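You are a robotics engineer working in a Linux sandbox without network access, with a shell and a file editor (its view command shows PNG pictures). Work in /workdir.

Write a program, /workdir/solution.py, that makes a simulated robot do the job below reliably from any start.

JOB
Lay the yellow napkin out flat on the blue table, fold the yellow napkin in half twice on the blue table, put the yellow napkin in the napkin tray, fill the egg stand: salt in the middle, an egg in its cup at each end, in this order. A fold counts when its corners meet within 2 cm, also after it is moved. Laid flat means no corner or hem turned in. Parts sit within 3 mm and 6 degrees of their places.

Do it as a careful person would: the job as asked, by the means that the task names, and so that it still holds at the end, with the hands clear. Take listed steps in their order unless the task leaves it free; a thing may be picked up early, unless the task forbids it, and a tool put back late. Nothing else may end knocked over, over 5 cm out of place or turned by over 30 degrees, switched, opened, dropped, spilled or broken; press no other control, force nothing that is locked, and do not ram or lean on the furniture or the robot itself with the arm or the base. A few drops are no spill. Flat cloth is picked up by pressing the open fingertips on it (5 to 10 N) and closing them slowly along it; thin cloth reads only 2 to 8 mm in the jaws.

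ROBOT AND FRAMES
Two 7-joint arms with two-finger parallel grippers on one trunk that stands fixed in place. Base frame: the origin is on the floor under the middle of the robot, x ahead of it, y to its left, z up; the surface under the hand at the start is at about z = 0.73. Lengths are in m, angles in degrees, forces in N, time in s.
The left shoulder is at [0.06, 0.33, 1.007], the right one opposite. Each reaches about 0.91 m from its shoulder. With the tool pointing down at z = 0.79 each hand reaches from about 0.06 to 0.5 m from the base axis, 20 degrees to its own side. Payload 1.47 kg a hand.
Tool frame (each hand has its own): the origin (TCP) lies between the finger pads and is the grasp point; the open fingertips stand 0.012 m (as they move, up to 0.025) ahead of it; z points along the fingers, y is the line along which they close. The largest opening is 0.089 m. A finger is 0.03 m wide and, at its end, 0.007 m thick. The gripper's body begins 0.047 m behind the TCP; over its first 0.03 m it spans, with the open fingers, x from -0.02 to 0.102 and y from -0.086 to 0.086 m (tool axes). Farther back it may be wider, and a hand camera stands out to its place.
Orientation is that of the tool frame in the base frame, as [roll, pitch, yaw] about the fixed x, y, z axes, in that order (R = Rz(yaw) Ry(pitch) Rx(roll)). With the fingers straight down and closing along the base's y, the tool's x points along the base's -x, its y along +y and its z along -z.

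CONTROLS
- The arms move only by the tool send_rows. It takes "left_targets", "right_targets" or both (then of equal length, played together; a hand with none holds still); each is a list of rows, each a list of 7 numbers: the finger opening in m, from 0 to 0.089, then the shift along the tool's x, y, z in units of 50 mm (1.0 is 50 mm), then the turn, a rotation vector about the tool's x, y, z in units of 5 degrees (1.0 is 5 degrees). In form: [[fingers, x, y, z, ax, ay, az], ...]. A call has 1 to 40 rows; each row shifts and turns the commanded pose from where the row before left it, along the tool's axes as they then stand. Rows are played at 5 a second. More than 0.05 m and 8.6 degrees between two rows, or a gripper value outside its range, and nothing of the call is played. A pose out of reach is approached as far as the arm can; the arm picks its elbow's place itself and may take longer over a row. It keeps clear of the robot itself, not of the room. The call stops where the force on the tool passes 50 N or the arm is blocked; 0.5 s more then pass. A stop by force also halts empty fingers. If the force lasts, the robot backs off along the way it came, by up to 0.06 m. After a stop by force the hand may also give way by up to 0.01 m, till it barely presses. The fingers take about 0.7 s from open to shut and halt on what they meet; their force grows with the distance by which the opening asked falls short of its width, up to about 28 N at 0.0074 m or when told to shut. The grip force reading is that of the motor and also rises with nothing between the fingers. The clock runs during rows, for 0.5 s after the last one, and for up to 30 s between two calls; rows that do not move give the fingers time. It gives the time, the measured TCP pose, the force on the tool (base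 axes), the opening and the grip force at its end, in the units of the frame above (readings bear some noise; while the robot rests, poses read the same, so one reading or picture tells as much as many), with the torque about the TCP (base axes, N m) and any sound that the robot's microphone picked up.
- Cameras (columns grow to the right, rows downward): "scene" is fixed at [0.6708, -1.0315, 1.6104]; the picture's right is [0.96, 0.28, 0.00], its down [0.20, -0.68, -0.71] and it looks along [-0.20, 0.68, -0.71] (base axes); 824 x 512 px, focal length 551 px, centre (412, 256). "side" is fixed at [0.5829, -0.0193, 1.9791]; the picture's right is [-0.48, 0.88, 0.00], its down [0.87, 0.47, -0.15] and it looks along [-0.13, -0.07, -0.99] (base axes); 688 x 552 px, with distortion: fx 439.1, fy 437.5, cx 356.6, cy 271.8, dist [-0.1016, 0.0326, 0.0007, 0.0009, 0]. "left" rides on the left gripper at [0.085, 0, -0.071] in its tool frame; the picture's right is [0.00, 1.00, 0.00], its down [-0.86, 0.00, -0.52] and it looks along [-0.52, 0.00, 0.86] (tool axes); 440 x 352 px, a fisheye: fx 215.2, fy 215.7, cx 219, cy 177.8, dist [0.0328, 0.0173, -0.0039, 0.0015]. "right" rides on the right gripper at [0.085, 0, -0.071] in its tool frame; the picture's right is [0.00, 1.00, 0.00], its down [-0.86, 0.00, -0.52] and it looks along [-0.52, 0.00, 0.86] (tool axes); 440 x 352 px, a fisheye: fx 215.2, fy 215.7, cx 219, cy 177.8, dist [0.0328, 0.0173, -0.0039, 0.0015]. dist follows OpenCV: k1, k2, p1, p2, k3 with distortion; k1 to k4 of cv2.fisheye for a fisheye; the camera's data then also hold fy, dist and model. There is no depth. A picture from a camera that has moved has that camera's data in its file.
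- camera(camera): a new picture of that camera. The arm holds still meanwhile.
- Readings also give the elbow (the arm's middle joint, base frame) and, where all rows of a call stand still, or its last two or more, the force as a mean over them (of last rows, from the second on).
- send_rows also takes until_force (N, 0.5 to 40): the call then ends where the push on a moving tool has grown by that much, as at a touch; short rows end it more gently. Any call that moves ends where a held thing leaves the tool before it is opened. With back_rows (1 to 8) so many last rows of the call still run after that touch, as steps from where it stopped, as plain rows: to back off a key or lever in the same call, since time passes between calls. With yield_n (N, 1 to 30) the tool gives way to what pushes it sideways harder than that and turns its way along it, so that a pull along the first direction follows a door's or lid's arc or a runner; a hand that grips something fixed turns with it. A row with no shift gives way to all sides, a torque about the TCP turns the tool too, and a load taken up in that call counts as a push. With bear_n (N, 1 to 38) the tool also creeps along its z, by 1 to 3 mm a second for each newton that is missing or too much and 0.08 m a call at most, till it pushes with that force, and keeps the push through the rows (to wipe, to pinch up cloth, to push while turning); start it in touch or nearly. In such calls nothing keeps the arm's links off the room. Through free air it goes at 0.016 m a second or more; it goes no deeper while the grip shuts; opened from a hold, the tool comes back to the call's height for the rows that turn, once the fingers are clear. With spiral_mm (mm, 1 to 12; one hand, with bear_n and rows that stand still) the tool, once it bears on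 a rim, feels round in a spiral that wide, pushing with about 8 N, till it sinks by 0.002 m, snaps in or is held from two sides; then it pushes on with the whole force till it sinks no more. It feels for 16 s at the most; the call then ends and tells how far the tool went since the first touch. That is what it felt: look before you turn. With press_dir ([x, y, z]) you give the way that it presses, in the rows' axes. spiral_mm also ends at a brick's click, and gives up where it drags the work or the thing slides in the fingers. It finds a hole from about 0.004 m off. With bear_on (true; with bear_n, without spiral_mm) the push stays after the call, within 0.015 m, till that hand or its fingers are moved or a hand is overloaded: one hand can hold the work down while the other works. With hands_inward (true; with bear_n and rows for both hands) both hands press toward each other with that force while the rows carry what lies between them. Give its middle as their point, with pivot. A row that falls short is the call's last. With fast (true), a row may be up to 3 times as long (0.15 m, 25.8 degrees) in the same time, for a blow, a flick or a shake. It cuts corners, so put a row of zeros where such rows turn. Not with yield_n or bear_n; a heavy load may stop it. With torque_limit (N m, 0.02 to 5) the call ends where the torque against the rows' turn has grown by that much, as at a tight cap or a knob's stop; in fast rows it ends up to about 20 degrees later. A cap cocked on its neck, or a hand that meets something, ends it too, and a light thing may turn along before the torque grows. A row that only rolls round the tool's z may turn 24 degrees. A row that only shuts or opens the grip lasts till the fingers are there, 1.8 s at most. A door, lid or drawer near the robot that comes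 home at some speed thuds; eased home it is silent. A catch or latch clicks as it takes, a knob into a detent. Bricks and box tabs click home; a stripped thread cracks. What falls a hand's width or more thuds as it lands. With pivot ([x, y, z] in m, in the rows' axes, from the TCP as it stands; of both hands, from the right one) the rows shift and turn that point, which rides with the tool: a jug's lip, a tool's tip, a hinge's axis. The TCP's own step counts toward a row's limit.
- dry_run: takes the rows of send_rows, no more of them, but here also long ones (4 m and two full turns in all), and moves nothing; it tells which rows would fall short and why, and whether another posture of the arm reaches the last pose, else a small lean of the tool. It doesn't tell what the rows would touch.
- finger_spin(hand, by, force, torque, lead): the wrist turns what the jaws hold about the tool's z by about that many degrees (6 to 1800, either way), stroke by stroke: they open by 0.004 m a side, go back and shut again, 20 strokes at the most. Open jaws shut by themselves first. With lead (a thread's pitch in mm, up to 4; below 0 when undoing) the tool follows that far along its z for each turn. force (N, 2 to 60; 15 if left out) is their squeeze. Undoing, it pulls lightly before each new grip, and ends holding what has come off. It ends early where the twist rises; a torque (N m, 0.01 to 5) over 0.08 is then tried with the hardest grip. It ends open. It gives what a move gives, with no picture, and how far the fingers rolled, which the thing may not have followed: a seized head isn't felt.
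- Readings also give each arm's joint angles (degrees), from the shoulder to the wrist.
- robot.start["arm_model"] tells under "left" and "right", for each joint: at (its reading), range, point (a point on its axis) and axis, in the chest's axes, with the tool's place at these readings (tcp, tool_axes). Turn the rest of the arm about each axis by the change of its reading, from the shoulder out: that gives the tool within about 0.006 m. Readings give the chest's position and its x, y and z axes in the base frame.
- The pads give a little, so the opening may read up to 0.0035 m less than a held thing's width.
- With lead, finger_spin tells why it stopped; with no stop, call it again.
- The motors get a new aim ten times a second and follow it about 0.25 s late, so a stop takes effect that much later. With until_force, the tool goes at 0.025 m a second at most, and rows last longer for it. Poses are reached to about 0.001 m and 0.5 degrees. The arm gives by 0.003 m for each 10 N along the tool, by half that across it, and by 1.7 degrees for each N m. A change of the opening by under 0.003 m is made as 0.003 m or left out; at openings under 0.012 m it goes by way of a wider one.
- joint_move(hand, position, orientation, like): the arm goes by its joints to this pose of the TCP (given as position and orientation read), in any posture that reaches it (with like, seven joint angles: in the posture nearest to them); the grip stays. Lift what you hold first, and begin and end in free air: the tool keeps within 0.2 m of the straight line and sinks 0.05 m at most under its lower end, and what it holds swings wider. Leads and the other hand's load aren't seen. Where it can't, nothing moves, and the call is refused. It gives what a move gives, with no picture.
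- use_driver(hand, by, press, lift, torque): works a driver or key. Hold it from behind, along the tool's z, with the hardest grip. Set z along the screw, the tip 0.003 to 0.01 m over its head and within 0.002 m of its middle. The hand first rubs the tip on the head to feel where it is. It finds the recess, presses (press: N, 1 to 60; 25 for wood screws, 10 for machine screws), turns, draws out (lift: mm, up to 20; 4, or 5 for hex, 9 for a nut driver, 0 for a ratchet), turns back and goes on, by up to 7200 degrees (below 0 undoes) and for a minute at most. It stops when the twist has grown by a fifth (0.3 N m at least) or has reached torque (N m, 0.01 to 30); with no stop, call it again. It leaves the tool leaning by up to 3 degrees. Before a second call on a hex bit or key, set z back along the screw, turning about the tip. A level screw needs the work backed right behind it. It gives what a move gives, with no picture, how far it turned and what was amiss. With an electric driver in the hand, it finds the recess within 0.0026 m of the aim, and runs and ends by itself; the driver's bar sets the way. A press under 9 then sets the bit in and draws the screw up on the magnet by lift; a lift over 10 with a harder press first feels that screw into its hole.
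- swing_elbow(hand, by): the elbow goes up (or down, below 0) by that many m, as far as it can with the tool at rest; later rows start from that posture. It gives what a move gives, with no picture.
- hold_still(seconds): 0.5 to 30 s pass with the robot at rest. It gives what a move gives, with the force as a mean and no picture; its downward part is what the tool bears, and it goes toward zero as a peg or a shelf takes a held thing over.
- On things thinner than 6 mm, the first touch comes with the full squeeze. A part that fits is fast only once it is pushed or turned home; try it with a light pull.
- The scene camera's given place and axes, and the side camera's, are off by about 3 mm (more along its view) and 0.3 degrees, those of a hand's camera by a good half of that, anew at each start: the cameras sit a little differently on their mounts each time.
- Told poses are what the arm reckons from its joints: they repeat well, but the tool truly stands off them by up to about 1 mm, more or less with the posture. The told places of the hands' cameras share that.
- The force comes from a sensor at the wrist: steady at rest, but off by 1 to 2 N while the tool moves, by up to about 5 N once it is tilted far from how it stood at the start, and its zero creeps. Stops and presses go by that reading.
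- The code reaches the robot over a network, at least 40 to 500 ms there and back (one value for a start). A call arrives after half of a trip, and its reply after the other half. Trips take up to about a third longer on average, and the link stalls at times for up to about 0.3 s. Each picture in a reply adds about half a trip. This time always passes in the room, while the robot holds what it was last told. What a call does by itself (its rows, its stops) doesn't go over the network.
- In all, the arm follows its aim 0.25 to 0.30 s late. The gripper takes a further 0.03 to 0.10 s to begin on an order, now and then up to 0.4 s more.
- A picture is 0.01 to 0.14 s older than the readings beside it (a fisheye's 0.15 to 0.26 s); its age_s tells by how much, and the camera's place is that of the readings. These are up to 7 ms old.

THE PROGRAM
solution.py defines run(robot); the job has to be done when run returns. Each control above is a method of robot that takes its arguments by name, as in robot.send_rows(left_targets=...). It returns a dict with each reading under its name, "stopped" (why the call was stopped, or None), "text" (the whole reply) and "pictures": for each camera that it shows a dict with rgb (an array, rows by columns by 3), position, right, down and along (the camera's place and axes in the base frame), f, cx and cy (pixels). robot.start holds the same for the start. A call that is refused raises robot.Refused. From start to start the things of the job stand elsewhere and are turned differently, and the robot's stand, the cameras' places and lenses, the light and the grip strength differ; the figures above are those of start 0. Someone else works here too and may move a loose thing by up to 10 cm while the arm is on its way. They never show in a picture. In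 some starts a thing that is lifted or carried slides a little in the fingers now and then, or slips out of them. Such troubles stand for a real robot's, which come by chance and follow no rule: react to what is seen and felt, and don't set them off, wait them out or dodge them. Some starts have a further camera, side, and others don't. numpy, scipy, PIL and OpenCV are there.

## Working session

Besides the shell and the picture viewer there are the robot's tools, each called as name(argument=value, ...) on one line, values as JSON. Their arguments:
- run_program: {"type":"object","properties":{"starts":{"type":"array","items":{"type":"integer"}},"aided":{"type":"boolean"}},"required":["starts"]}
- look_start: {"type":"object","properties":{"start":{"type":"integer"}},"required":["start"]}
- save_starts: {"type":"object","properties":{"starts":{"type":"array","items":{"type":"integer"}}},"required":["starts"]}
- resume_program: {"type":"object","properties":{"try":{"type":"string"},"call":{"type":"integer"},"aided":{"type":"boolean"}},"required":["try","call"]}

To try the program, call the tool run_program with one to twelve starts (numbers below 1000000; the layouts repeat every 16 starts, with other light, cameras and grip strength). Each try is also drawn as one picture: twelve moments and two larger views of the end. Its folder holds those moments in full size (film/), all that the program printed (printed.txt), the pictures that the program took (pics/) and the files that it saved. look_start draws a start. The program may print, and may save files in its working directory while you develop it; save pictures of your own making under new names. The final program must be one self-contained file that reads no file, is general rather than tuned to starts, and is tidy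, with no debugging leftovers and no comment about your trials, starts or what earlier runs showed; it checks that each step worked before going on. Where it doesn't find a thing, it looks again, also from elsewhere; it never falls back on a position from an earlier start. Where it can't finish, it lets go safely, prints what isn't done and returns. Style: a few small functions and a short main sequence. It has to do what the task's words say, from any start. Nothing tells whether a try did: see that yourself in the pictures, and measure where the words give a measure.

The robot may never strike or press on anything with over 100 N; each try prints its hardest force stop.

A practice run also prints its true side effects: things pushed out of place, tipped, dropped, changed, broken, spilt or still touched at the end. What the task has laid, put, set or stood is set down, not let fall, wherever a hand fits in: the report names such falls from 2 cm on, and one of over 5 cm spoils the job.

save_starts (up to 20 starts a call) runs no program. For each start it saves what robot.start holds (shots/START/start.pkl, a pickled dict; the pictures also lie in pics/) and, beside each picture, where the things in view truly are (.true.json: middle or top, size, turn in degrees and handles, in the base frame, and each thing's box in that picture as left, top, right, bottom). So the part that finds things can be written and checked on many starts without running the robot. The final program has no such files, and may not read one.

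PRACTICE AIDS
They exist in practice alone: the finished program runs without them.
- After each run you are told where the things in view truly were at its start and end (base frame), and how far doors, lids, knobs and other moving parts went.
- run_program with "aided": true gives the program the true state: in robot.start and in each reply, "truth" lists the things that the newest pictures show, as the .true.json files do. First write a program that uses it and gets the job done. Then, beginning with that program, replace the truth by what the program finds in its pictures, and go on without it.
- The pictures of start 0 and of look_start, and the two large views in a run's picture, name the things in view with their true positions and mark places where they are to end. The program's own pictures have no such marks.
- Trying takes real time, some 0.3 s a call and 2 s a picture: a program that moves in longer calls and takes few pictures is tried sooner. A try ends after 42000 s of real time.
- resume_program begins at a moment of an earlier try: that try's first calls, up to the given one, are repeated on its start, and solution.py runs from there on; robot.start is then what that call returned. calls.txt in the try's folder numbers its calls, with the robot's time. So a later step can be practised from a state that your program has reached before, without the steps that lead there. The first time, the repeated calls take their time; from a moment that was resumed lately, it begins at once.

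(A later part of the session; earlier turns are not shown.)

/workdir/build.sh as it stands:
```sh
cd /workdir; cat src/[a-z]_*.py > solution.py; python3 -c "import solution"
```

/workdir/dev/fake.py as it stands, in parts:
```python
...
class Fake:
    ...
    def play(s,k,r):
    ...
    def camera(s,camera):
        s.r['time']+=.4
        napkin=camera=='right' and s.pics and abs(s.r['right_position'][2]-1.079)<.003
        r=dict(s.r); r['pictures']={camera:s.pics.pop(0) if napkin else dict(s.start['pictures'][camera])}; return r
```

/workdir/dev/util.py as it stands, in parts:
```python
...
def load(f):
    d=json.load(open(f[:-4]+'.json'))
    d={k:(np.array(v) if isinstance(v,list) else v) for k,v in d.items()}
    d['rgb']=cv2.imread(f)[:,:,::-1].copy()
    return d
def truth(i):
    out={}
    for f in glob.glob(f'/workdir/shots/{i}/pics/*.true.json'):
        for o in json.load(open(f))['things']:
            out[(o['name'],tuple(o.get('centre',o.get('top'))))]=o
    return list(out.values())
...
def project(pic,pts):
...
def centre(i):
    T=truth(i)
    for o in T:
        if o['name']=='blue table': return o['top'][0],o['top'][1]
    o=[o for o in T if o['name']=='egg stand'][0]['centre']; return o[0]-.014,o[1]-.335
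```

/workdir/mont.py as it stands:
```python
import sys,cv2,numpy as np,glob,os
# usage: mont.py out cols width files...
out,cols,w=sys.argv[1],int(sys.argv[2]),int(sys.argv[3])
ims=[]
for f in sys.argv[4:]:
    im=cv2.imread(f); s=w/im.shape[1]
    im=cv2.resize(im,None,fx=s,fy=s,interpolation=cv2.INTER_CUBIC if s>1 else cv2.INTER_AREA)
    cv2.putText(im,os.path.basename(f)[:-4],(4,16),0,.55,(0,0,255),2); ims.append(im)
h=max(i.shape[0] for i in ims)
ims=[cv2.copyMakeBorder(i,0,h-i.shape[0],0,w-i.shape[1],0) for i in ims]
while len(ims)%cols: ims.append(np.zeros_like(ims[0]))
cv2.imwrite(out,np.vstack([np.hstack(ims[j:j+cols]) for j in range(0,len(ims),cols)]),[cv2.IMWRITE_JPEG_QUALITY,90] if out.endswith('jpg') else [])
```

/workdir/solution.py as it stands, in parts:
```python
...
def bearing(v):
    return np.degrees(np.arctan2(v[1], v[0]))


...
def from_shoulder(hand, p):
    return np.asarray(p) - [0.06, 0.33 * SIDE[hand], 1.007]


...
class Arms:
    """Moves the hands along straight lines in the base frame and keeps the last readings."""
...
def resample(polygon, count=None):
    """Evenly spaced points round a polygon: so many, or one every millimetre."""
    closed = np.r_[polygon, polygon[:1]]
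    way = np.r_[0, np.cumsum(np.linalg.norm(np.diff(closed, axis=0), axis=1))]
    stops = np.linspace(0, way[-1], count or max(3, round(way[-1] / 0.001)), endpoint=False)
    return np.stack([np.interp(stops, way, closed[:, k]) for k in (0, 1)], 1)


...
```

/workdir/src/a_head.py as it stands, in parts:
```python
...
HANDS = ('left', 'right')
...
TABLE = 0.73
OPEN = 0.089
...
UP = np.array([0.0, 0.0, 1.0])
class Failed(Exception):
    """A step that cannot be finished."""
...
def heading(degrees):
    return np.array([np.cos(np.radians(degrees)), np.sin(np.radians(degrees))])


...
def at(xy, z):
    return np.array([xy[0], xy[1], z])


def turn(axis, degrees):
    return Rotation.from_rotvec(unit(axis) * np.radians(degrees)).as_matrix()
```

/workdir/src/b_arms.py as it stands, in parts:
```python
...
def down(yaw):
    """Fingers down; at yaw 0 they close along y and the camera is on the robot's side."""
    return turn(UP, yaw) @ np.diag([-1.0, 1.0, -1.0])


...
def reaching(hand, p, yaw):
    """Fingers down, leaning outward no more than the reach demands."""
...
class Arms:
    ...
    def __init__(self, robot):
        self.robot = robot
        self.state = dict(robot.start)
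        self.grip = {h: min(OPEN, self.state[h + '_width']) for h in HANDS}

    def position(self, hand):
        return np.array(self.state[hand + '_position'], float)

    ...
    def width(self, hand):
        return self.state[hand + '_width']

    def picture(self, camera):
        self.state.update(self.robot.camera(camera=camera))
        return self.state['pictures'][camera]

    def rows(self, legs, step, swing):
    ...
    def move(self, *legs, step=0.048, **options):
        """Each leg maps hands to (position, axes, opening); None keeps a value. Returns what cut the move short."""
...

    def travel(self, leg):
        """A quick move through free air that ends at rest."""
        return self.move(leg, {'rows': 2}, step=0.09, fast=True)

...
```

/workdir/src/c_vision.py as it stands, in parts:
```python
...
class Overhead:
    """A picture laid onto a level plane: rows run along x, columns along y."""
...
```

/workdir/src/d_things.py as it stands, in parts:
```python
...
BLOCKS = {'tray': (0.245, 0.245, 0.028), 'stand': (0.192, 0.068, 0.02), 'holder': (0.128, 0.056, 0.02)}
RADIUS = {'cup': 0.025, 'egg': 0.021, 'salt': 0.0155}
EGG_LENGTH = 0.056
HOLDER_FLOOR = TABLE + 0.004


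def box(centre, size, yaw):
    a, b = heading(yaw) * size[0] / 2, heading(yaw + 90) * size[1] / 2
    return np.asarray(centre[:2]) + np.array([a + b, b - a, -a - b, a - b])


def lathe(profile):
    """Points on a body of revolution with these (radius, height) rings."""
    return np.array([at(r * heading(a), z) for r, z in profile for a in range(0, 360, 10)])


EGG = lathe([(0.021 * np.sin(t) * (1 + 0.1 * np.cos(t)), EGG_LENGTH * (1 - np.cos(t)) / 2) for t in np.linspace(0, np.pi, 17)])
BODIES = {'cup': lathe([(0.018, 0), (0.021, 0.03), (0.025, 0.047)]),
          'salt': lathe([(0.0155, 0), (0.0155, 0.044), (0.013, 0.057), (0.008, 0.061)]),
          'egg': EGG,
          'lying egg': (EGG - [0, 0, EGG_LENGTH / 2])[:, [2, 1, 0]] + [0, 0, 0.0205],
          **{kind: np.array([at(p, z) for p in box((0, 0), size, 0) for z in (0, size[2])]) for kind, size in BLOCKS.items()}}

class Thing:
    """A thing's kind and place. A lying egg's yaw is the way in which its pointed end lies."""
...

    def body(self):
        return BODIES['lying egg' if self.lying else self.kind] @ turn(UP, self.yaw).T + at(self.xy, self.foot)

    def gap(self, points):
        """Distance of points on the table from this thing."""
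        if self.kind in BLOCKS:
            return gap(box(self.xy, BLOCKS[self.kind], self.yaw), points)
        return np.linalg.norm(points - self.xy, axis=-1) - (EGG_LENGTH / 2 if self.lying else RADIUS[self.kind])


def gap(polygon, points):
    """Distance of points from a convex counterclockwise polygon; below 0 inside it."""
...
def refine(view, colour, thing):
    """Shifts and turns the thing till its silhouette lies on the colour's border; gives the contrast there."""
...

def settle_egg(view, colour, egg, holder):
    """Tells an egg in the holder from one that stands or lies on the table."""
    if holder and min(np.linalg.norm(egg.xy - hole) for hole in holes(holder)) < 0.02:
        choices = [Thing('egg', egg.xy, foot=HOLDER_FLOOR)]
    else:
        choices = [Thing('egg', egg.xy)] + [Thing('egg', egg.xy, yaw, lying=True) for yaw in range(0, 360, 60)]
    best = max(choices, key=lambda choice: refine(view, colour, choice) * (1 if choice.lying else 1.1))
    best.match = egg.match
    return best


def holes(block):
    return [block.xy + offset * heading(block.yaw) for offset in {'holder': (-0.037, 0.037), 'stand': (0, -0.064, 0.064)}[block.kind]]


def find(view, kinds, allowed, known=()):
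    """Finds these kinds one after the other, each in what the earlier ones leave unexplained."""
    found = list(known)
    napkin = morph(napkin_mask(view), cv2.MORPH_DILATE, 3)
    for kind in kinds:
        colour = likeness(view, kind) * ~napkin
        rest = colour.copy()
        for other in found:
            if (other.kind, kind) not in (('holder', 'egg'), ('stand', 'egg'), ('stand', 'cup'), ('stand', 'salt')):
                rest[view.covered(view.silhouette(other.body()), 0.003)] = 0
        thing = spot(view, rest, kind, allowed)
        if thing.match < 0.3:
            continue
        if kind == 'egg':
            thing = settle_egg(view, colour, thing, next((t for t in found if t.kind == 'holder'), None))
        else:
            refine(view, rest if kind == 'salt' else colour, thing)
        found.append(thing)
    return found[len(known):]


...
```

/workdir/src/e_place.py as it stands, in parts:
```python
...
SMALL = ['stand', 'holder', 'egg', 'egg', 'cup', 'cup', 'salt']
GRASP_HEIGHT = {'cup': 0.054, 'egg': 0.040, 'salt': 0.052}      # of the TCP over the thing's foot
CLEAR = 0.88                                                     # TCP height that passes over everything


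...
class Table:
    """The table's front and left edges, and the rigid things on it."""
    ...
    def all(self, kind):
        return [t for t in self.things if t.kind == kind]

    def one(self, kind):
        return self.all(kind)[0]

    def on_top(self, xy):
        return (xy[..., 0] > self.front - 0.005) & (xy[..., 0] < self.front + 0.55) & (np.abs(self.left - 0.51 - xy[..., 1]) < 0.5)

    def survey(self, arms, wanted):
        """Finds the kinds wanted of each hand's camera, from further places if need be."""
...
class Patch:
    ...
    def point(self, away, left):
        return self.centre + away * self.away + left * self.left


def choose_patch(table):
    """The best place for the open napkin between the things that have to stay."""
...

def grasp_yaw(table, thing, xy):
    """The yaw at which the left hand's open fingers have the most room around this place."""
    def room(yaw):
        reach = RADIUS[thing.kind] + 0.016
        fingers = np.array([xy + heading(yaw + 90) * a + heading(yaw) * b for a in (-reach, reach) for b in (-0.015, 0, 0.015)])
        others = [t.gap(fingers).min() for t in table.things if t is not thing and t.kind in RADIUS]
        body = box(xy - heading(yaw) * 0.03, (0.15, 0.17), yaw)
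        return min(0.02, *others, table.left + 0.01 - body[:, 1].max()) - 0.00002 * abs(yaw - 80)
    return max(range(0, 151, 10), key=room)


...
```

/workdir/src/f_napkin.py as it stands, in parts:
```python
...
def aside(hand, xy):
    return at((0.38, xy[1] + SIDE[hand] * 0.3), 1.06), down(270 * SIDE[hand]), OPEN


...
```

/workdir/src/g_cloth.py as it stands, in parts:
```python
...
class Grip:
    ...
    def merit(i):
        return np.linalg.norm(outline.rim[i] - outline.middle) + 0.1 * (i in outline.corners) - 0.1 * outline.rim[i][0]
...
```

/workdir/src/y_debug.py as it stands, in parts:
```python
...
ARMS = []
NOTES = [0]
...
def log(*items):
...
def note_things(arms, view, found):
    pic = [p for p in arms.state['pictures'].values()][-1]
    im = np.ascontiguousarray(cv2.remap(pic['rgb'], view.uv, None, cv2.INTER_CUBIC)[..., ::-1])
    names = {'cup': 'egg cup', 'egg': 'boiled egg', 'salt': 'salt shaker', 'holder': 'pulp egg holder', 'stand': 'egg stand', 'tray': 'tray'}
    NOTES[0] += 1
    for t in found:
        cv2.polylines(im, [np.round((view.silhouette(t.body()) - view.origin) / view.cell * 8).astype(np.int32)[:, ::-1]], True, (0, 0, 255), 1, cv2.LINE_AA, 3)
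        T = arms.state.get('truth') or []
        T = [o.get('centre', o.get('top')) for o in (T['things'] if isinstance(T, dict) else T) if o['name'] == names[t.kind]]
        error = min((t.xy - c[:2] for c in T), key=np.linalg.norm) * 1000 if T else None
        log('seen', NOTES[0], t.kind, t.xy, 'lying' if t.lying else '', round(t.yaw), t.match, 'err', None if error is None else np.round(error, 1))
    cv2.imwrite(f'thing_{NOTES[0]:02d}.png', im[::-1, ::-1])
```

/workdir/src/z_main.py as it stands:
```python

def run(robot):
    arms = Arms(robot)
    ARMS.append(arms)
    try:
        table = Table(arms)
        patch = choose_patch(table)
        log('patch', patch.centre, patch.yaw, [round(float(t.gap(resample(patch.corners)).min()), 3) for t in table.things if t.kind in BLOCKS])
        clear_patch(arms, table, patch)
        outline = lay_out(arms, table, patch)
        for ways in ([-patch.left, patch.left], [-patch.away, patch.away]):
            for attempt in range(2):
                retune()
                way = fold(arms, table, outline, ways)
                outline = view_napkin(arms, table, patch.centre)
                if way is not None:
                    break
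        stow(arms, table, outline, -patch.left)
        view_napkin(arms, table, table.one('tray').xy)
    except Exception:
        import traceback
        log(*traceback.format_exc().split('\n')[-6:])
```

View /workdir/start0/pics/000_side.png

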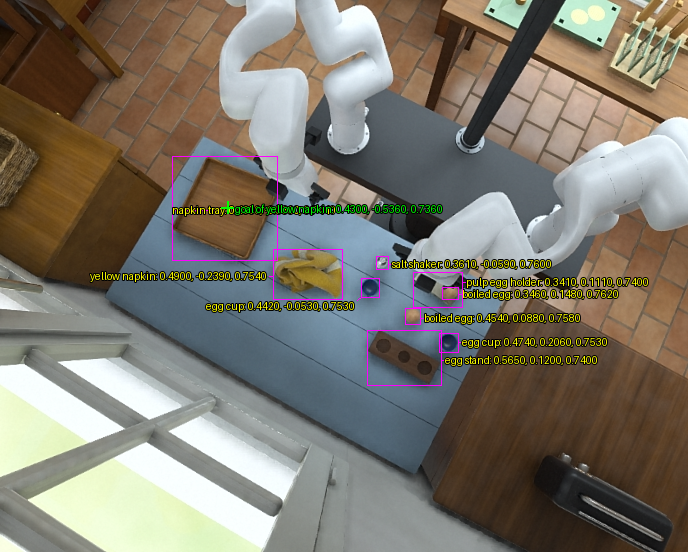

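```bash
cd /workdir && cat dev/util.py | head -40; cat dev/fake.py | head -80; python3 - <<'E'
import json,glob,numpy as np,sys
sys.path.insert(0,'/workdir')
import solution as S
for k in range(16):
    T={}
    for f in glob.glob(f'shots/{k}/pics/*.true.json'):
        t=json.load(open(f)); 
        for o in (t['things'] if isinstance(t,dict) else t): T[(o['name'],tuple(np.round(o.get('centre',[0])[:2],2)))]=o
    L=list(T.values())
    st=[o for o in L if o['name']=='egg stand'][0]
    def need(p):
        v=S.from_shoulder('left',p)+[0,0,.247]
        return round(float(np.hypot(v[2],np.hypot(v[0],v[1])-.076)),3)
    c=np.array(st['centre'])
    print(k,'stand',c[:2],st['yaw'],need(np.r_[c[0],c[1]-.064,.81]),need(np.r_[c[0],c[1]-.064,.875]),'|',' '.join(f"{o['name'].split()[-1]}({o['centre'][0]-c[0]:.2f},{o['centre'][1]-c[1]:.2f}){'L' if o['tilt']>5 else ''}{'H' if o['foot_top_z'][0]>.732 else ''}:{need(np.r_[o['centre'][:2],.8])}" for o in L if o['name'] in('egg cup','boiled egg','salt shaker','pulp egg holder')))
E
```

```text
import json,cv2,numpy as np,glob,pickle
def load(f):
    d=json.load(open(f[:-4]+'.json'))
    d={k:(np.array(v) if isinstance(v,list) else v) for k,v in d.items()}
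    d['rgb']=cv2.imread(f)[:,:,::-1].copy()
    return d
def truth(i):
    out={}
    for f in glob.glob(f'/workdir/shots/{i}/pics/*.true.json'):
        for o in json.load(open(f))['things']:
            out[(o['name'],tuple(o.get('centre',o.get('top'))))]=o
    return list(out.values())
def sheet(ims,cols,path):
    h=max(i.shape[0] for i in ims); w=max(i.shape[1] for i in ims)
    ims=[cv2.copyMakeBorder(i,0,h-i.shape[0]+2,0,w-i.shape[1]+2,0) for i in ims]
    while len(ims)%cols: ims.append(np.zeros_like(ims[0]))
    cv2.imwrite(path,np.vstack([np.hstack(ims[j:j+cols]) for j in range(0,len(ims),cols)])[:,:,::-1])
def project(pic,pts):
    v=np.asarray(pts,float)-pic['position']
    x,y,z=v@pic['right'],v@pic['down'],v@pic['along']
    r=np.maximum(np.hypot(x,y),1e-9)
    k=pic.get('dist',[0]*5)
    if pic.get('model')=='fisheye':
        t=np.arctan2(r,z); s=t*np.polyval([k[3],k[2],k[1],k[0],1],t*t)/r
    else:
        z=np.maximum(z,1e-6); s=np.polyval([k[1],k[0],1],(r/z)**2)/z
    return np.stack([pic['cx']+pic['f']*s*x,pic['cy']+pic.get('fy',pic['f'])*s*y],-1)
def overhead(pic,x0,x1,y0,y1,z=.73,res=.001):
    X,Y=np.meshgrid(np.arange(x1,x0,-res),np.arange(y1,y0,-res),indexing='ij')
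    uv=project(pic,np.stack([X,Y,np.full_like(X,z)],-1)).astype(np.float32)
    return cv2.remap(pic['rgb'],uv[...,0]-.5,uv[...,1]-.5,cv2.INTER_CUBIC)
def centre(i):
    T=truth(i)
    for o in T:
        if o['name']=='blue table': return o['top'][0],o['top'][1]
    o=[o for o in T if o['name']=='egg stand'][0]['centre']; return o[0]-.014,o[1]-.335
"""kinematic stand-in for syntax checks; napkin views come from a list of pictures"""
import numpy as np,pickle,sys
from scipy.spatial.transform import Rotation as R
from util import truth,load
class Fake:
    class Refused(Exception): pass
    def __init__(s,i,pics=None):
        s.start=pickle.load(open(f'/workdir/shots/{i}/start.pkl','rb')); s.start['truth']=truth(i); s.r=dict(s.start); s.pics=pics or []
    def play(s,k,r):
        n=0; f=3 if k.get('fast') else 1
        for h in('left','right'):
            rows=k.get(h+'_targets')
            if not rows: continue
            assert len(rows)<=40; n=len(rows)
            p=np.array(r[h+'_position']); A=R.from_euler('xyz',r[h+'_orientation'],degrees=True)
            for w in rows:
                assert np.linalg.norm(w[1:4])<=f*1.0001 and np.linalg.norm(w[4:])*5<=f*8.6 and 0<=w[0]<=.089,w
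                p=p+A.apply(np.array(w[1:4])*.05); A=A*R.from_rotvec(np.array(w[4:])*5,degrees=True)
            r[h+'_position']=p.tolist(); r[h+'_orientation']=A.as_euler('xyz',degrees=True).tolist(); r[h+'_width']=max(.002,w[0])
        r['time']+=.2*n+.6
    def send_rows(s,**k):
        s.play(k,s.r); return dict(s.r)
    def dry_run(s,**k):
        s.play(dict(k,fast=True),dict(s.r)); return dict(text='every row is in reach')
    def camera(s,camera):
        s.r['time']+=.4
        napkin=camera=='right' and s.pics and abs(s.r['right_position'][2]-1.079)<.003
        r=dict(s.r); r['pictures']={camera:s.pics.pop(0) if napkin else dict(s.start['pictures'][camera])}; return r
0 stand [0.565 0.12 ] -90.0 0.501 0.512 | cup(-0.09,0.09):0.358 egg(-0.22,0.03)H:0.266 cup(-0.12,-0.17):0.467 egg(-0.11,-0.03):0.388 shaker(-0.20,-0.18):0.418 holder(-0.22,-0.01):0.283
1 stand [0.665 0.17 ] -90.0 0.571 0.581 | cup(-0.12,0.09):0.414 egg(-0.29,0.12)L:0.248 cup(-0.08,-0.06):0.493 egg(-0.21,-0.03)H:0.361 shaker(-0.03,-0.14):0.573 holder(-0.21,0.01):0.346
2 stand [0.615 0.22 ] -90.0 0.508 0.519 | cup(-0.11,0.11):0.374 egg(-0.30,0.07):0.19 cup(-0.10,-0.05):0.406 egg(-0.23,-0.23):0.392 shaker(-0.27,-0.15):0.314 holder(-0.21,0.00):0.284
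3 stand [0.615 0.12 ] -90.0 0.545 0.555 | cup(-0.09,-0.02):0.44 egg(-0.27,0.03):0.263 cup(-0.02,-0.15):0.571 egg(-0.19,-0.18):0.46 shaker(-0.18,0.14):0.308 holder(-0.21,0.00):0.326Traceback (most recent call last):
  File "<stdin>", line 10, in <module>
IndexError: list index out of range
```

```bash
cd /workdir && python3 - <<'E'
import json,glob,numpy as np,sys
sys.path[:0]=['/workdir','/workdir/dev']
import solution as S, util
for k in range(16):
    L=util.truth(k)
    cx,cy=util.centre(k)
    c=np.array([cx+.014,cy+.335])
    def need(p):
        v=S.from_shoulder('left',p)+[0,0,.247]
        return round(float(np.hypot(v[2],np.hypot(v[0],v[1])-.076)),3)
    print(k,c.round(3),[o['yaw'] for o in L if o['name']=='egg stand'],need(np.r_[c[0],c[1]-.064,.81]),need(np.r_[c[0],c[1]-.064,.875]),'|',' '.join(f"{o['name'].split()[-1][:3]}({o['centre'][0]-c[0]:.2f},{o['centre'][1]-c[1]:.2f}){'L' if o['tilt']>5 else ''}{'H' if o['foot_top_z'][0]>.732 else ''}"+('!%.3f'%need(np.r_[o['centre'][:2],.8]) if need(np.r_[o['centre'][:2],.8])>.59 else '') for o in L if o['name'] in('egg cup','boiled egg','salt shaker','pulp egg holder')))
    for o in L:
        if o.get('tilt',0)>5: print('     ',o)
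E
ls runs/007_start0/pics | head -20; python3 mont.py v/m.jpg 4 480 runs/007_start{0,3,4,5,6,2,9,12}/thing_0[12].png
```

```text
0 [0.565 0.12 ] [-90.0] 0.501 0.512 | cup(-0.09,0.09) egg(-0.22,0.03)H cup(-0.12,-0.17) egg(-0.11,-0.03) sha(-0.20,-0.18) hol(-0.22,-0.01)
1 [0.665 0.17 ] [-90.0] 0.571 0.581 | cup(-0.12,0.09) egg(-0.29,0.12)L cup(-0.08,-0.06) egg(-0.21,-0.03)H sha(-0.03,-0.14) hol(-0.21,0.01)
      {'name': 'boiled egg', 'centre': [0.379, 0.292, 0.75], 'size': [0.042, 0.04, 0.056], 'yaw': -137.0, 'tilt': 92, 'foot_top_z': [0.729, 0.77], 'box': [249, 55, 283, 87]}
2 [0.615 0.22 ] [-90.0] 0.508 0.519 | cup(-0.11,0.11) egg(-0.30,0.07) cup(-0.10,-0.06) egg(-0.23,-0.23) sha(-0.27,-0.15) hol(-0.21,-0.00)
3 [0.615 0.12 ] [-90.0] 0.545 0.555 | cup(-0.09,-0.02) egg(-0.27,0.03) cup(-0.02,-0.15) egg(-0.19,-0.18) sha(-0.18,0.14) hol(-0.21,-0.00)
4 [0.715 0.17 ] [] 0.618 0.627 | cup(-0.15,0.13) egg(-0.23,0.13) cup(-0.16,-0.12) egg(-0.24,-0.21) sha(-0.08,0.10) hol(-0.21,0.00)
5 [0.565 0.22 ] [-90.0] 0.461 0.472 | cup(-0.14,0.11) egg(-0.24,0.11) cup(-0.21,-0.12) egg(-0.24,0.02)L sha(-0.08,-0.17) hol(-0.15,0.00)
      {'name': 'boiled egg', 'centre': [0.328, 0.242, 0.75], 'size': [0.042, 0.04, 0.056], 'yaw': -71.0, 'tilt': 92, 'foot_top_z': [0.72, 0.779], 'box': [231, 42, 257, 74]}
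6 [0.665 0.17 ] [-90.0] 0.571 0.581 | cup(-0.09,0.06) egg(-0.26,0.11) cup(-0.19,-0.22) egg(-0.25,-0.12) sha(-0.19,-0.11) hol(-0.22,0.00)
7 [0.665 0.17 ] [-90.0] 0.571 0.581 | cup(-0.18,0.12) egg(-0.29,0.09) cup(-0.10,-0.16) egg(-0.24,-0.15) sha(-0.09,0.04) hol(-0.22,0.00)
8 [0.565 0.27 ] [-90.0] 0.447 0.459 | cup(-0.09,0.07) egg(-0.16,0.12) cup(-0.18,-0.22) egg(-0.28,-0.02) sha(-0.13,-0.02) hol(-0.22,0.00)
9 [0.615 0.22 ] [-90.0] 0.508 0.519 | cup(-0.13,0.08) egg(-0.22,0.13) cup(-0.12,-0.01) egg(-0.23,-0.03)H sha(-0.14,-0.19) hol(-0.23,0.00)
10 [0.665 0.17 ] [-90.0] 0.571 0.581 | cup(-0.08,0.06) egg(-0.17,0.10) cup(-0.08,-0.04) egg(-0.22,-0.13)H sha(-0.20,0.01) hol(-0.21,-0.09)
11 [0.665 0.27 ] [-90.0] 0.544 0.554 | cup(-0.20,0.12) egg(-0.27,0.01) cup(-0.01,-0.14) egg(-0.19,-0.14) sha(-0.09,-0.06) hol(-0.22,0.00)
12 [0.715 0.27 ] [] 0.593 0.602 | cup(-0.12,0.13) egg(-0.20,0.11) cup(0.04,-0.15)!0.651 egg(-0.27,-0.05) sha(-0.11,-0.03) hol(-0.21,0.00)
13 [0.665 0.12 ] [-90.0] 0.59 0.599 | cup(-0.12,0.11) egg(-0.22,0.04)H cup(-0.08,-0.11) egg(-0.18,-0.19) sha(-0.25,-0.21) hol(-0.22,0.00)
14 [0.665 0.27 ] [-90.0] 0.544 0.554 | cup(-0.12,0.08) egg(-0.23,0.03)H cup(-0.12,-0.00) egg(-0.22,-0.04)H sha(-0.25,-0.17) hol(-0.22,-0.00)
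15 [0.665 0.17 ] [-90.0] 0.571 0.581 | cup(-0.10,0.01) egg(-0.21,0.09) cup(-0.07,-0.14) egg(-0.20,-0.04)H sha(-0.21,-0.23) hol(-0.21,-0.01)
000_left.json
000_left.png
000_right.json
000_right.png
000_scene.json
000_scene.png
000_side.json
000_side.png
002_left.json
002_left.png
004_left.json
004_left.png
006_right.json
006_right.png
009_left.json
009_left.png
018_left.json
018_left.png
027_right.json
027_right.png
```

View /workdir/v/m.jpg

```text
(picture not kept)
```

```bash
cd /workdir && cp -r src bak/007b && python3 - <<'E'
import re
p='src/d_things.py'; s=open(p).read()
s=s.replace("""HOLDER_FLOOR = TABLE + 0.004
""","""WAIST = {'cup': 0.045, 'egg': 0.025, 'salt': 0.038}       # where the pads take a thing, over its foot
SEATS = {('holder', 'egg'): TABLE + 0.004, ('stand', 'salt'): TABLE + 0.008,
         ('stand', 'cup'): TABLE + 0.008, ('stand', 'egg'): TABLE + 0.033}
""")
s=s.replace("""BODIES = {'cup': lathe([(0.018, 0), (0.021, 0.03), (0.025, 0.047)]),""","""BODIES = {'cup': lathe([(0.017, 0), (0.021, 0.03), (0.025, 0.047)]),""")
s=s.replace("""          'lying egg': (EGG - [0, 0, EGG_LENGTH / 2])[:, [2, 1, 0]] + [0, 0, 0.0205],
""","")
s=s.replace("""    def body(self):
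        return BODIES['lying egg' if self.lying else self.kind] @ turn(UP, self.yaw).T + at(self.xy, self.foot)
""","""    def axes(self):
        return turn(UP, self.yaw) @ turn((0, 1, 0), 92 if self.lying else 0)

    def waist(self):
        return at(self.xy, self.foot + (RADIUS[self.kind] if self.lying else WAIST.get(self.kind, 0)))

    def body(self):
        return (BODIES[self.kind] - UP * WAIST.get(self.kind, 0)) @ self.axes().T + self.waist()
""")
a=s.index('def settle_egg'); b=s.index('def holes')
s=s[:a]+'''def settle(view, colour, rough, others):
    """Fits a thing closely, telling whether it sits in a hole, stands on the table or lies there."""
    kind, choices = rough.kind, []
    for block in others:
        if (block.kind, kind) in SEATS:
            foot = SEATS[block.kind, kind]
            xy = rough.xy + (view.lens[:2] - rough.xy) * (foot - TABLE) / (view.lens[2] - TABLE - 0.03)
            choices += [Thing(kind, xy, foot=foot) for hole in holes(block) if np.linalg.norm(xy - hole) < 0.02]
    if not choices:
        choices = [rough] + [Thing(kind, rough.xy, yaw, lying=True) for yaw in range(0, 360, 60) if kind == 'egg']
    best = max(choices, key=lambda choice: refine(view, colour, choice) * (1 if choice.lying else 1.1))
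    best.match = rough.match
    return best


'''+s[b:]
s=s.replace("""            if (other.kind, kind) not in (('holder', 'egg'), ('stand', 'egg'), ('stand', 'cup'), ('stand', 'salt')):
""","""            if (other.kind, kind) not in SEATS and not (kind == 'egg' and other.kind == 'cup' and other.foot > TABLE):
""")
a=s.index("        if thing.match < 0.3:"); b=s.index("    return found[len(known):]")
s=s[:a]+"""        if thing.match > 0.3:
            found.append(settle(view, rest if kind == 'salt' else colour, thing, found))
"""+s[b:]
open(p,'w').write(s)

p='src/b_arms.py'; s=open(p).read()
s=s.replace("""        self.grip = {h: min(OPEN, self.state[h + '_width']) for h in HANDS}
""","""        self.grip = {h: min(OPEN, self.state[h + '_width']) for h in HANDS}
        self.lens_offset = {h: np.zeros(3) for h in HANDS}
""")
s=s.replace("""    def picture(self, camera):
        self.state.update(self.robot.camera(camera=camera))
        return self.state['pictures'][camera]
""","""    def picture(self, hand):
        self.state.update(self.robot.camera(camera=hand))
        pic = self.state['pictures'][hand]
        return dict(pic, position=pic['position'] + self.axes(hand) @ self.lens_offset[hand])
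""")
open(p,'w').write(s)

p='src/e_place.py'; s=open(p).read()
s=s.replace("""GRASP_HEIGHT = {'cup': 0.054, 'egg': 0.040, 'salt': 0.052}      # of the TCP over the thing's foot
CLEAR = 0.88                                                     # TCP height that passes over everything
""","""DEPTH = {'cup': 0.009, 'egg': 0.018, 'salt': 0.014}       # of a thing's waist ahead of the TCP
SQUEEZE = {'cup': 0.006, 'egg': 0.004, 'salt': 0.006}
CLEAR = 0.875                                             # TCP height that passes over everything
""")
a=s.index('def grasp_yaw')
s=s[:a]+'''def grasp_yaw(table, thing, skip):
    """The yaw at which the left hand's open fingers have the most room around a thing."""
    def room(yaw):
        reach = RADIUS[thing.kind] + 0.016
        fingers = np.array([thing.xy + heading(yaw + 90) * a + heading(yaw) * b for a in (-reach, reach) for b in (-0.015, 0, 0.015)])
        others = [t.gap(fingers).min() for t in table.things if t is not skip and t.kind in RADIUS and t.gap(thing.xy) > 0]
        body = box(thing.xy - heading(yaw) * 0.03, (0.15, 0.17), yaw)
        return min(0.02, *others, table.left + 0.01 - body[:, 1].max()) - 0.00002 * abs(yaw - 90)
    return max([thing.yaw % 180, thing.yaw % 180 + 180] if thing.lying else range(0, 181, 10), key=room)


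def look_again(arms, table, thing, reach=0.12):
    """Updates a thing's place from the left camera as it stands; gives how far off it was, or infinity."""
    view = Overhead(arms.picture('left'), thing.xy, reach + (0.12 if thing.kind in BLOCKS else 0.07))
    others = [t for t in table.things if t is not thing]
    found = find(view, [thing.kind], table.on_top(view.xy) & (np.linalg.norm(view.xy - thing.xy, axis=-1) < reach + 0.03), others)
    note_things(arms, view, found)
    if not found:
        return np.inf
    moved = np.linalg.norm(found[0].xy - thing.xy)
    vars(thing).update(vars(found[0]))
    return moved


def calibrate(arms, table):
    """Finds how the left camera sits on its mount: its error turns with the hand, the stand does not."""
    stand, seen = table.one('stand'), []
    for yaw in (0, 180):
        arms.travel({'left': (at(stand.xy + heading(yaw) * 0.02 - (0.04, 0), CLEAR), down(yaw), OPEN)})
        if look_again(arms, table, stand) == np.inf:
            return
        seen.append(stand.xy)
    if np.linalg.norm(seen[0] - seen[1]) < 0.012:
        arms.lens_offset['left'] += down(0).T @ at(seen[1] - seen[0], 0) / 2
        stand.xy = (seen[0] + seen[1]) / 2
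    log('lens', arms.lens_offset['left'] * 1000)


class Hold:
    """A thing in the left hand, and the hand's pose in that thing's own axes."""

    def __init__(self, arms, thing):
        self.arms, self.thing = arms, thing
        self.offset = thing.axes().T @ (arms.position('left') - thing.waist())
        self.axes = thing.axes().T @ arms.axes('left')

    def pose(self, goal):
        return goal.waist() + goal.axes() @ self.offset, goal.axes() @ self.axes

    def firm(self):
        return self.arms.state['left_grasp_force'] > 2.5 and abs(self.arms.width('left') - 2 * RADIUS[self.thing.kind]) < 0.005


def rise(arms):
    return {'left': (at(arms.position('left'), max(CLEAR, arms.position('left')[2])),)}


def release(arms, thing):
    arms.move({'left': (None, None, 2 * RADIUS[thing.kind] + 0.015)}, {'rows': 1},
              {'left': (arms.position('left') + UP * 0.03,), 'step': 0.015}, rise(arms))


def pick(arms, table, thing, lean=0):
    """Looks closely and takes a thing, the hand leaning by so much toward its camera; None if that fails."""
    def pose():
        yaw = (thing.yaw + 180) % 360 if lean else grasp_yaw(table, thing, thing)
        axes = reaching('left', thing.waist() + UP * 0.02, yaw) @ turn((0, 1, 0), -lean)
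        return thing.waist() + axes @ (0.014 * np.sin(np.radians(lean)), 0, -DEPTH[thing.kind]), axes, yaw
    for attempt in range(3):
        p, _, yaw = pose()
        above = reaching('left', at(p, CLEAR), yaw)
        arms.travel(rise(arms), {'left': (at(p, CLEAR), above, OPEN)})
        moved = look_again(arms, table, thing)
        if moved < 0.02:
            arms.move({'left': (at(thing.xy, max(0.81, thing.body()[:, 2].max() + 0.025)),)}, {'rows': 1})
            moved = look_again(arms, table, thing, 0.05)
        if moved < 0.008 or moved == np.inf:
            break
    if moved > 0.008:
        return None
    size, (p, axes, yaw) = 2 * RADIUS[thing.kind], pose()
    if not thing.lying:
        thing.yaw = yaw
    if not (arms.move({'left': (at(p, arms.position('left')[2]), axes, size + 0.022)})
            or arms.move({'left': (p,)}, {'rows': 1}, step=0.005, until_force=6)):
        arms.move({'left': (None, None, size - SQUEEZE[thing.kind])})
        hold = Hold(arms, thing)
        arms.move({'left': (p + UP * 0.008,)}, {'rows': 1})
        log('picked', thing.kind, arms.width('left'), arms.state['left_grasp_force'], arms.position('left') - p)
        if hold.firm():
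            return hold
    release(arms, thing)


def put(arms, hold, goal):
    """Lowers what is held till it touches, feels for its hole if it stops short, and lets go."""
    p, axes = hold.pose(goal)
    arms.move(rise(arms), {'left': (at(p, CLEAR), axes)}, {'left': (p + UP * 0.022,), 'step': 0.03})
    if hold.firm():
        why = arms.move({'left': (p - UP * 0.012,)}, step=0.003, until_force=3)
        log('put', goal.kind, why, arms.position('left') - p, arms.state['left_force'], arms.width('left'))
        if goal.kind != 'egg' and goal.foot > TABLE and arms.position('left')[2] - p[2] > 0.006:
            arms.move({'rows': 2, 'left': ()}, bear_n=5, spiral_mm=6)
            log('spiral', arms.position('left') - p, arms.state['text'])
        vars(hold.thing).update(vars(goal))
    placed = hold.firm()
    release(arms, goal)
    return placed


def free_spot(table, thing, merit):
    """The place within the left hand's reach that has room for a thing, and of those the most merit."""
    grid = np.mgrid[table.front + 0.04:0.68:0.01, table.left - 0.5:table.left - 0.06:0.01].reshape(2, -1).T
    return grid[np.argmax(merit(grid, table.room(grid, thing)))]


def clear_patch(arms, table, patch):
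    """Sets aside what stands in the napkin's way: standing eggs in their holder, the rest on free table."""
    for attempt in range(10):
        thing = next((t for t in table.things if t.kind in RADIUS and t.foot == TABLE and gap(patch.corners, t.xy) < 0.06), None)
        if thing is None:
            return
        hold = pick(arms, table, thing)
        if hold:
            if thing.kind == 'egg' and not thing.lying:
                hole = max(holes(table.one('holder')), key=lambda xy: min(t.gap(xy) for t in table.all('egg') if t is not thing))
                goal = Thing('egg', hole, foot=SEATS['holder', 'egg'])
            else:
                goal = Thing(thing.kind, free_spot(table, thing, lambda xy, room: np.minimum(np.minimum(
                    room, gap(patch.corners, xy) - 0.03), 0.06) - 0.01 * xy[:, 0]), thing.yaw, lying=thing.lying)
            if not goal.lying:
                goal.yaw = grasp_yaw(table, goal, thing)
            put(arms, hold, goal)
        table.survey(arms, {'left': SMALL})
    raise Failed('the table is not clear for the napkin')


def take_egg_upright(arms, table, egg):
    """Lays an egg on free table, its point away from the robot, and takes it with the hand leaning over that point."""
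    hold = pick(arms, table, egg)
    if hold is None:
        return None
    spot = free_spot(table, egg, lambda xy, room: np.minimum(np.min([room, *(table.room(xy + (0.11, y), egg) for y in (-0.06, 0, 0.06))], 0), 0.07)
                     - 0.1 * np.linalg.norm(xy - (0.45, 0.05), axis=1))
    if put(arms, hold, Thing('egg', spot, 0, lying=True)):
        return pick(arms, table, egg, 30)


def seat(arms, table, kind, index):
    """Brings a thing of this kind to a hole of the stand and looks at how it sits; gives its distance from there."""
    stand, foot = table.one('stand'), SEATS['stand', kind]
    loose = [t for t in table.all(kind) if t.foot != foot or np.linalg.norm(t.xy - holes(stand)[index]) < 0.02]
    thing = min(loose, key=lambda t: np.linalg.norm(t.xy - holes(stand)[index]) + t.lying)
    hold = take_egg_upright(arms, table, thing) if thing.lying else pick(arms, table, thing)
    if hold is None:
        return np.inf
    arms.move(rise(arms), {'left': (at(holes(stand)[index] - (0.07, 0), CLEAR), down(180) if not thing.lying else None)}, {'rows': 2})
    look_again(arms, table, stand)
    hole = holes(stand)[index]
    if not put(arms, hold, Thing(kind, hole, stand.yaw % 180 - 90 * thing.lying, foot)):
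        return np.inf
    arms.travel({'left': (at(hole + (0, 0.04), CLEAR), down(90), OPEN)})
    return look_again(arms, table, thing, 0.03) if thing.foot == foot else np.inf


def fill_stand(arms, table):
    arms.travel({'right': aside('right', (0, table.left - 0.4))})
    calibrate(arms, table)
    for kind, index in (('salt', 0), ('cup', 1), ('cup', 2), ('egg', 1), ('egg', 2)):
        for attempt in range(4):
            off = seat(arms, table, kind, index)
            log('SEAT', kind, index, off)
            if off < 0.004:
                break
            table.survey(arms, {'left': [kind] * SMALL.count(kind)})
        else:
            raise Failed(f'the {kind} is not in its place in the egg stand')
'''
open(p,'w').write(s)
p='src/b_arms.py'; s=open(p).read()
s=s.replace("""    def travel(self, leg):
        \"\"\"A quick move through free air that ends at rest.\"\"\"
        return self.move(leg, {'rows': 2}, step=0.09, fast=True)""","""    def travel(self, *legs):
        \"\"\"A quick move through free air that comes to rest after each leg.\"\"\"
        return self.move(*(part for leg in legs for part in (leg, {})), {}, step=0.09, fast=True)""")
open(p,'w').write(s)
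E
grep -n "holes(block)" -A2 src/d_things.py | head; cat dev/t_fake.py; cat dev/t_things.py
```

```text
125:            choices += [Thing(kind, xy, foot=foot) for hole in holes(block) if np.linalg.norm(xy - hole) < 0.02]
126-    if not choices:
127-        choices = [rough] + [Thing(kind, rough.xy, yaw, lying=True) for yaw in range(0, 360, 60) if kind == 'egg']
--
133:def holes(block):
134-    return [block.xy + offset * heading(block.yaw) for offset in {'holder': (-0.037, 0.037), 'stand': (0, -0.064, 0.064)}[block.kind]]
135-
import sys,os,time,glob
sys.path.insert(0,'/workdir'); sys.path.insert(0,'/workdir/dev')
os.makedirs('/tmp/fk',exist_ok=True); os.chdir('/tmp/fk'); os.system('rm -f /tmp/fk/*')
from fake import Fake
from util import load
from synth import paint
import solution
fs=[load(f) for f in sorted(glob.glob('/workdir/runs/005_start0/pics/*_right.png'))[2:]]
pics=[fs[0],fs[2],paint(fs[2],(.453,-.188),(.324,.33),3),paint(fs[2],(.453,-.105),(.324,.167),3),paint(fs[2],(.535,-.105),(.165,.167),3)]
t=time.time()
try: solution.run(Fake(0,pics))
finally: print(time.time()-t); os.system("sed 's/own=.*//' log.txt | cut -c1-250 | tail -%s"%(sys.argv[1] if len(sys.argv)>1 else 30))
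import sys,glob,time
from util import load,sheet,truth,centre
import numpy as np,cv2
exec(''.join(open(f'/workdir/src/{n}.py').read() for n in ('a_head','b_arms','c_vision','d_things')))
NAME={'cup':'egg cup','egg':'boiled egg','salt':'salt shaker','holder':'pulp egg holder','stand':'egg stand','tray':'tray'}
def paint(pic,v,found):
    im=np.ascontiguousarray(cv2.remap(pic['rgb'],v.uv,None,cv2.INTER_CUBIC))
    for t in found:
        cv2.polylines(im,[np.round((v.silhouette(t.body())-v.origin)/v.cell*8).astype(np.int32)[:,::-1]],True,(255,0,0) if t.kind!='salt' else (0,255,0),1,cv2.LINE_AA,3)
    return im[::-1,::-1]
def report(i,found):
    T=truth(i); xt,yt=centre(i); T.append(dict(name='egg stand',centre=[xt+.014,yt+.335],yaw=90)); s=''
    for t in found:
        o=min((o for o in T if o['name']==NAME[t.kind]),key=lambda o:np.linalg.norm(np.array(o.get('centre',o.get('top'))[:2])-t.xy))
        e=(t.xy-o.get('centre',o.get('top'))[:2])*1000
        s+=f" {t.kind[:2]}{'L%.0f'%(t.yaw%360) if t.lying else ''}({e[0]:.0f},{e[1]:.0f}"+(f",{(t.yaw-o['yaw']+45)%90-45:.0f}d" if t.kind in BLOCKS else '')+f")m{t.match:.1f}"
    return s
if __name__=='__main__':
    ims=[]
    for i in range(16):
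        xt,yt=centre(i)
        fs=glob.glob(f'../runs/004_start{i}/pics/002_left.png')
        e=table_edges(load(fs[0]))-[xt-.281,yt+.51] if fs else np.zeros(2)
        t0=time.time()
        pic=load(f'../shots/{i}/pics/000_left.png'); v=Overhead(pic,(xt-.08,yt+.28),.28)
        ok=(v.xy[...,0]>xt-.281-.01)&(v.xy[...,1]<yt+.51)
        f=find(v,['stand','holder','egg','egg','cup','cup','salt'],ok)
        ims.append(cv2.resize(paint(pic,v,f),(420,420)))
        pic=load(f'../shots/{i}/pics/000_right.png'); v=Overhead(pic,(xt-.03,yt-.25),.3)
        f+=find(v,['tray'],(v.xy[...,0]>xt-.2)&(v.xy[...,1]>yt-.42))
        print(i,np.round(e*1000),report(i,f),f'{time.time()-t0:.1f}s')
    sheet(ims,4,'../v/m.jpg')
```

```bash
cd /workdir && python3 - <<'E'
p='src/e_place.py'; s=open(p).read()
s=s.replace("""    for yaw in (0, 180):
        arms.travel({'left': (at(stand.xy + heading(yaw) * 0.02 - (0.04, 0), CLEAR), down(yaw), OPEN)})""","""    for yaw in (90, 270):
        arms.travel({'left': (at(stand.xy + heading(yaw) * 0.035, CLEAR), down(yaw), OPEN)})""")
s=s.replace("down(0).T @ at(seen[1]","down(90).T @ at(seen[1]")
s=s.replace("(at(holes(stand)[index] - (0.07, 0), CLEAR), down(180) if not thing.lying else None)","(at(holes(stand)[index] - (0.045, 0), CLEAR), down(180))")
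s=s.replace("""            log('SEAT', kind, index, off)
""","""            log('SEAT', kind, index, off, seated(arms))
""")
open(p,'w').write(s)
p='src/d_things.py'; s=open(p).read()
s=s.replace("offset * heading(block.yaw) for offset","offset * heading(block.yaw % 180) for offset")
open(p,'w').write(s)
p='src/y_debug.py'; s=open(p).read()
s+='''

def seated(arms):
    T = arms.state.get('truth') or []
    T = T['things'] if isinstance(T, dict) else T
    stand = [o['centre'] for o in T if o['name'] == 'egg stand']
    if not stand:
        return 'no stand in truth'
    rel = lambda o: np.round((np.array(o['centre']) - stand[0]) * 1000).astype(int).tolist()[:2]
    return ' '.join(f"{o['name'].split()[-1]}{rel(o)}z{o['foot_top_z'][0]}t{o['tilt']}".replace(' ', '') for o in T
                    if o['name'] in ('egg cup', 'boiled egg', 'salt shaker') and abs(rel(o)[0]) < 40)
'''
s=s.replace("'seen', NOTES[0], t.kind, t.xy,","'seen', NOTES[0], t.kind, t.xy, t.foot,")
open(p,'w').write(s)
open('src/z_main.py','w').write('''

def run(robot):
    arms = Arms(robot)
    ARMS.append(arms)
    try:
        table = Table(arms)
        patch = choose_patch(table)
        clear_patch(arms, table, patch)
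        fill_stand(arms, table)
    except Exception:
        import traceback
        log(*traceback.format_exc().split('\\n')[-6:])
''')
E
cp bak/007b/z_main.py dev/z_napkin.py
cat > dev/render.py <<'E'
"""crude renderer of rigid things for the fake robot's hand cameras"""
import numpy as np,cv2
import solution as S
COL={'stand':(70,45,32),'holder':(150,145,120),'tray':(110,72,36),'egg':(205,150,110),'cup':(35,60,130),'salt':(200,200,195)}
def render(pic,things,front,left):
    im=np.zeros((352*2,440*2,3),np.uint8); im[:]=(200,140,100)
    def fill(pts,c,hull=True):
        uv=(S.project(pic,pts)+.5)*2-.5
        uv=np.round(uv*8).astype(np.int32)
        cv2.fillPoly(im,[cv2.convexHull(uv) if hull else uv],c,cv2.LINE_AA,3)
    ring=S.resample(S.box((front+.281,left-.51),(.562,1.02),0),200)
    fill(np.c_[ring,np.full(200,.73)],(125,150,170),False)
    for t in sorted(things,key=lambda t:t.foot+t.body()[:,2].max()):
        b=t.body()
        if t.kind in S.BLOCKS:
            r=S.resample(S.box(t.xy,S.BLOCKS[t.kind],t.yaw),60); b=np.r_[np.c_[r,np.full(60,.73)],np.c_[r,np.full(60,b[:,2].max())]]
        fill(b,COL[t.kind])
    return cv2.resize(im,(440,352),interpolation=cv2.INTER_AREA)
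E
cat > dev/t_stand.py <<'E'
"""flow test of pick/put/fill_stand against a kinematic world"""
import sys,os,time
sys.path[:0]=['/workdir','/workdir/dev']
os.makedirs('/tmp/fk',exist_ok=True); os.chdir('/tmp/fk'); os.system('rm -f /tmp/fk/*')
import numpy as np, solution as S
from scipy.spatial.transform import Rotation as R
from fake import Fake
from util import truth,centre
from render import render
KIND={'egg cup':'cup','boiled egg':'egg','salt shaker':'salt','pulp egg holder':'holder','napkin tray':'tray'}
class World(Fake):
    def __init__(s,i):
        super().__init__(i); xt,yt=centre(i); s.front,s.left=xt-.281,yt+.51; s.held=None
        s.T=[S.Thing('stand',(xt+.014,yt+.335),90)]+[S.Thing(KIND[o['name']],o['centre'][:2],o.get('yaw',0),.734 if o['name']=='boiled egg' and o['foot_top_z'][0]>.732 else .73,o.get('tilt',0)>45) for o in truth(i) if o['name'] in KIND and 'centre' in o]
        if not any(t.kind=='tray' for t in s.T): s.T.append(S.Thing('tray',(xt-.05,yt-.35),0))
    def pose(s,h): return np.array(s.r[h+'_position']),R.from_euler('xyz',s.r[h+'_orientation'],degrees=True).as_matrix()
    def send_rows(s,**k):
        rows=k.get('left_targets')
        if rows and not k.get('right_targets'):
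            for w in rows:
                s.play(dict(k,left_targets=[w]),s.r); s.r['time']-=.6; p,A=s.pose('left')
                if s.held:
                    t,off,ax=s.held
                    if w[0]>2*S.RADIUS[t.kind]:
                        wa=p+A@off; z=(A@ax)[:,2]; t.lying=z[2]<.5; t.xy=wa[:2]; t.yaw=S.bearing(z) if t.lying else 0
                        t.foot=.73 if t.lying else wa[2]-S.WAIST[t.kind]+.012
                        print('let go',t.kind,t.xy.round(4),round(t.foot,4),z.round(2)); s.held=None; s.T.append(t)
                else:
                    for t in s.T:
                        if t.kind in S.RADIUS and np.linalg.norm(t.waist()-p-A[:,2]*.014)<.012 and w[0]<2*S.RADIUS[t.kind]:
                            s.held=(t,A.T@(t.waist()-p),A.T@t.axes()); s.T.remove(t); break
            s.r['time']+=.6
        else: s.play(k,s.r)
        s.r['left_grasp_force']=8. if s.held else 0.
        if s.held: s.r['left_width']=2*S.RADIUS[s.held[0].kind]
        return dict(s.r)
    def camera(s,camera):
        p,A=s.pose(camera); pic=dict(s.start['pictures'][camera]); a=np.radians(31.2)
        pic.update(position=p+A@[.085,0,-.071],right=A[:,1],down=A@[-np.cos(a),0,-np.sin(a)],along=A@[-np.sin(a),0,np.cos(a)])
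        pic['rgb']=render(dict(pic,position=pic['position']+A@[.002,-.001,0]),s.T,s.front,s.left)
        return dict(s.r,pictures={camera:pic})
w=World(int(sys.argv[1])); t=time.time()
try: S.run(w)
finally: print(time.time()-t,'stand',w.T[0].xy); os.system("cut -c1-170 log.txt | grep -v seen | tail -%s"%(sys.argv[2] if len(sys.argv)>2 else 30))
E
sh build.sh && python3 dev/t_stand.py 5
```

```text
  11.4 picked cup 0.050 8.000 [0.0, 0.0, 0.008]
  17.4 put cup None [0.0, 0.0, -0.012] [0.0, 0.0, 0.0] 0.050
  29.8 picked salt 0.031 8.000 [0.0, 0.0, 0.008]
  35.6 put salt None [0.0, 0.0, -0.012] [0.0, 0.0, 0.0] 0.031
  48.0 lens [2.0614, -1.0605, 0.0]
  52.4 SEAT salt 0 inf 
  58.0 SEAT salt 0 inf 
  63.6 SEAT salt 0 inf 
  69.2 SEAT salt 0 inf 
  71.2     fill_stand(arms, table)     ~~~~~~~~~~^^^^^^^^^^^^^   File "/workdir/solution.py", line 660, in fill_stand     raise Failed(f'the {kind} is not in its place in
let go cup [0.665  0.1915] 0.73 [ 0. -0.  1.]
let go salt [0.665  0.2817] 0.73 [ 0. -0.  1.]
9.380669355392456 stand [0.565 0.22 ]
```

```bash
cd /tmp/fk && cut -c1-150 log.txt | head -30; ls; cd /workdir; python3 mont.py v/m.jpg 4 380 /tmp/fk/thing_0[1-8].png
```

```text
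   5.6 seen 1 cup [0.3509, 0.1043] 0.730  7 0.827 err [-1.1, 2.3]
   6.8 seen 2 cup [0.351, 0.1045] 0.730  0 0.752 err [-1.0, 2.5]
  11.4 picked cup 0.050 8.000 [0.0, 0.0, 0.008]
  17.4 put cup None [0.0, 0.0, -0.012] [0.0, 0.0, 0.0] 0.050
  23.8 seen 3 salt [0.489, 0.0552] 0.730  4 0.847 err [-1.0, 2.2]
  25.0 seen 4 salt [0.489, 0.0553] 0.730  -13 0.830 err [-1.0, 2.3]
  29.8 picked salt 0.031 8.000 [0.0, 0.0, 0.008]
  35.6 put salt None [0.0, 0.0, -0.012] [0.0, 0.0, 0.0] 0.031
  45.2 seen 5 stand [0.564, 0.2222] 0.730  90 0.927 err [-1.0, 2.2]
  48.0 seen 6 stand [0.5661, 0.218] 0.730  90 0.929 err [1.1, -2.0]
  48.0 lens [2.0614, -1.0605, 0.0]
  51.2 seen 7 salt [0.665, 0.2819] 0.730  3 0.847 err [175.0, 228.9]
  52.4 SEAT salt 0 inf 
  56.8 seen 9 salt [0.6651, 0.2819] 0.730  1 0.842 err [175.1, 228.9]
  58.0 SEAT salt 0 inf 
  62.4 seen 11 salt [0.6651, 0.2819] 0.730  1 0.842 err [175.1, 228.9]
  63.6 SEAT salt 0 inf 
  68.0 seen 13 salt [0.6651, 0.2819] 0.730  1 0.842 err [175.1, 228.9]
  69.2 SEAT salt 0 inf 
  71.2     fill_stand(arms, table)     ~~~~~~~~~~^^^^^^^^^^^^^   File "/workdir/solution.py", line 660, in fill_stand     raise Failed(f'the {kind} is
log.txt
thing_01.png
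thing_02.png
thing_03.png
thing_04.png
thing_05.png
thing_06.png
thing_07.png
thing_08.png
thing_09.png
thing_10.png
thing_11.png
thing_12.png
thing_13.png
thing_14.png
```

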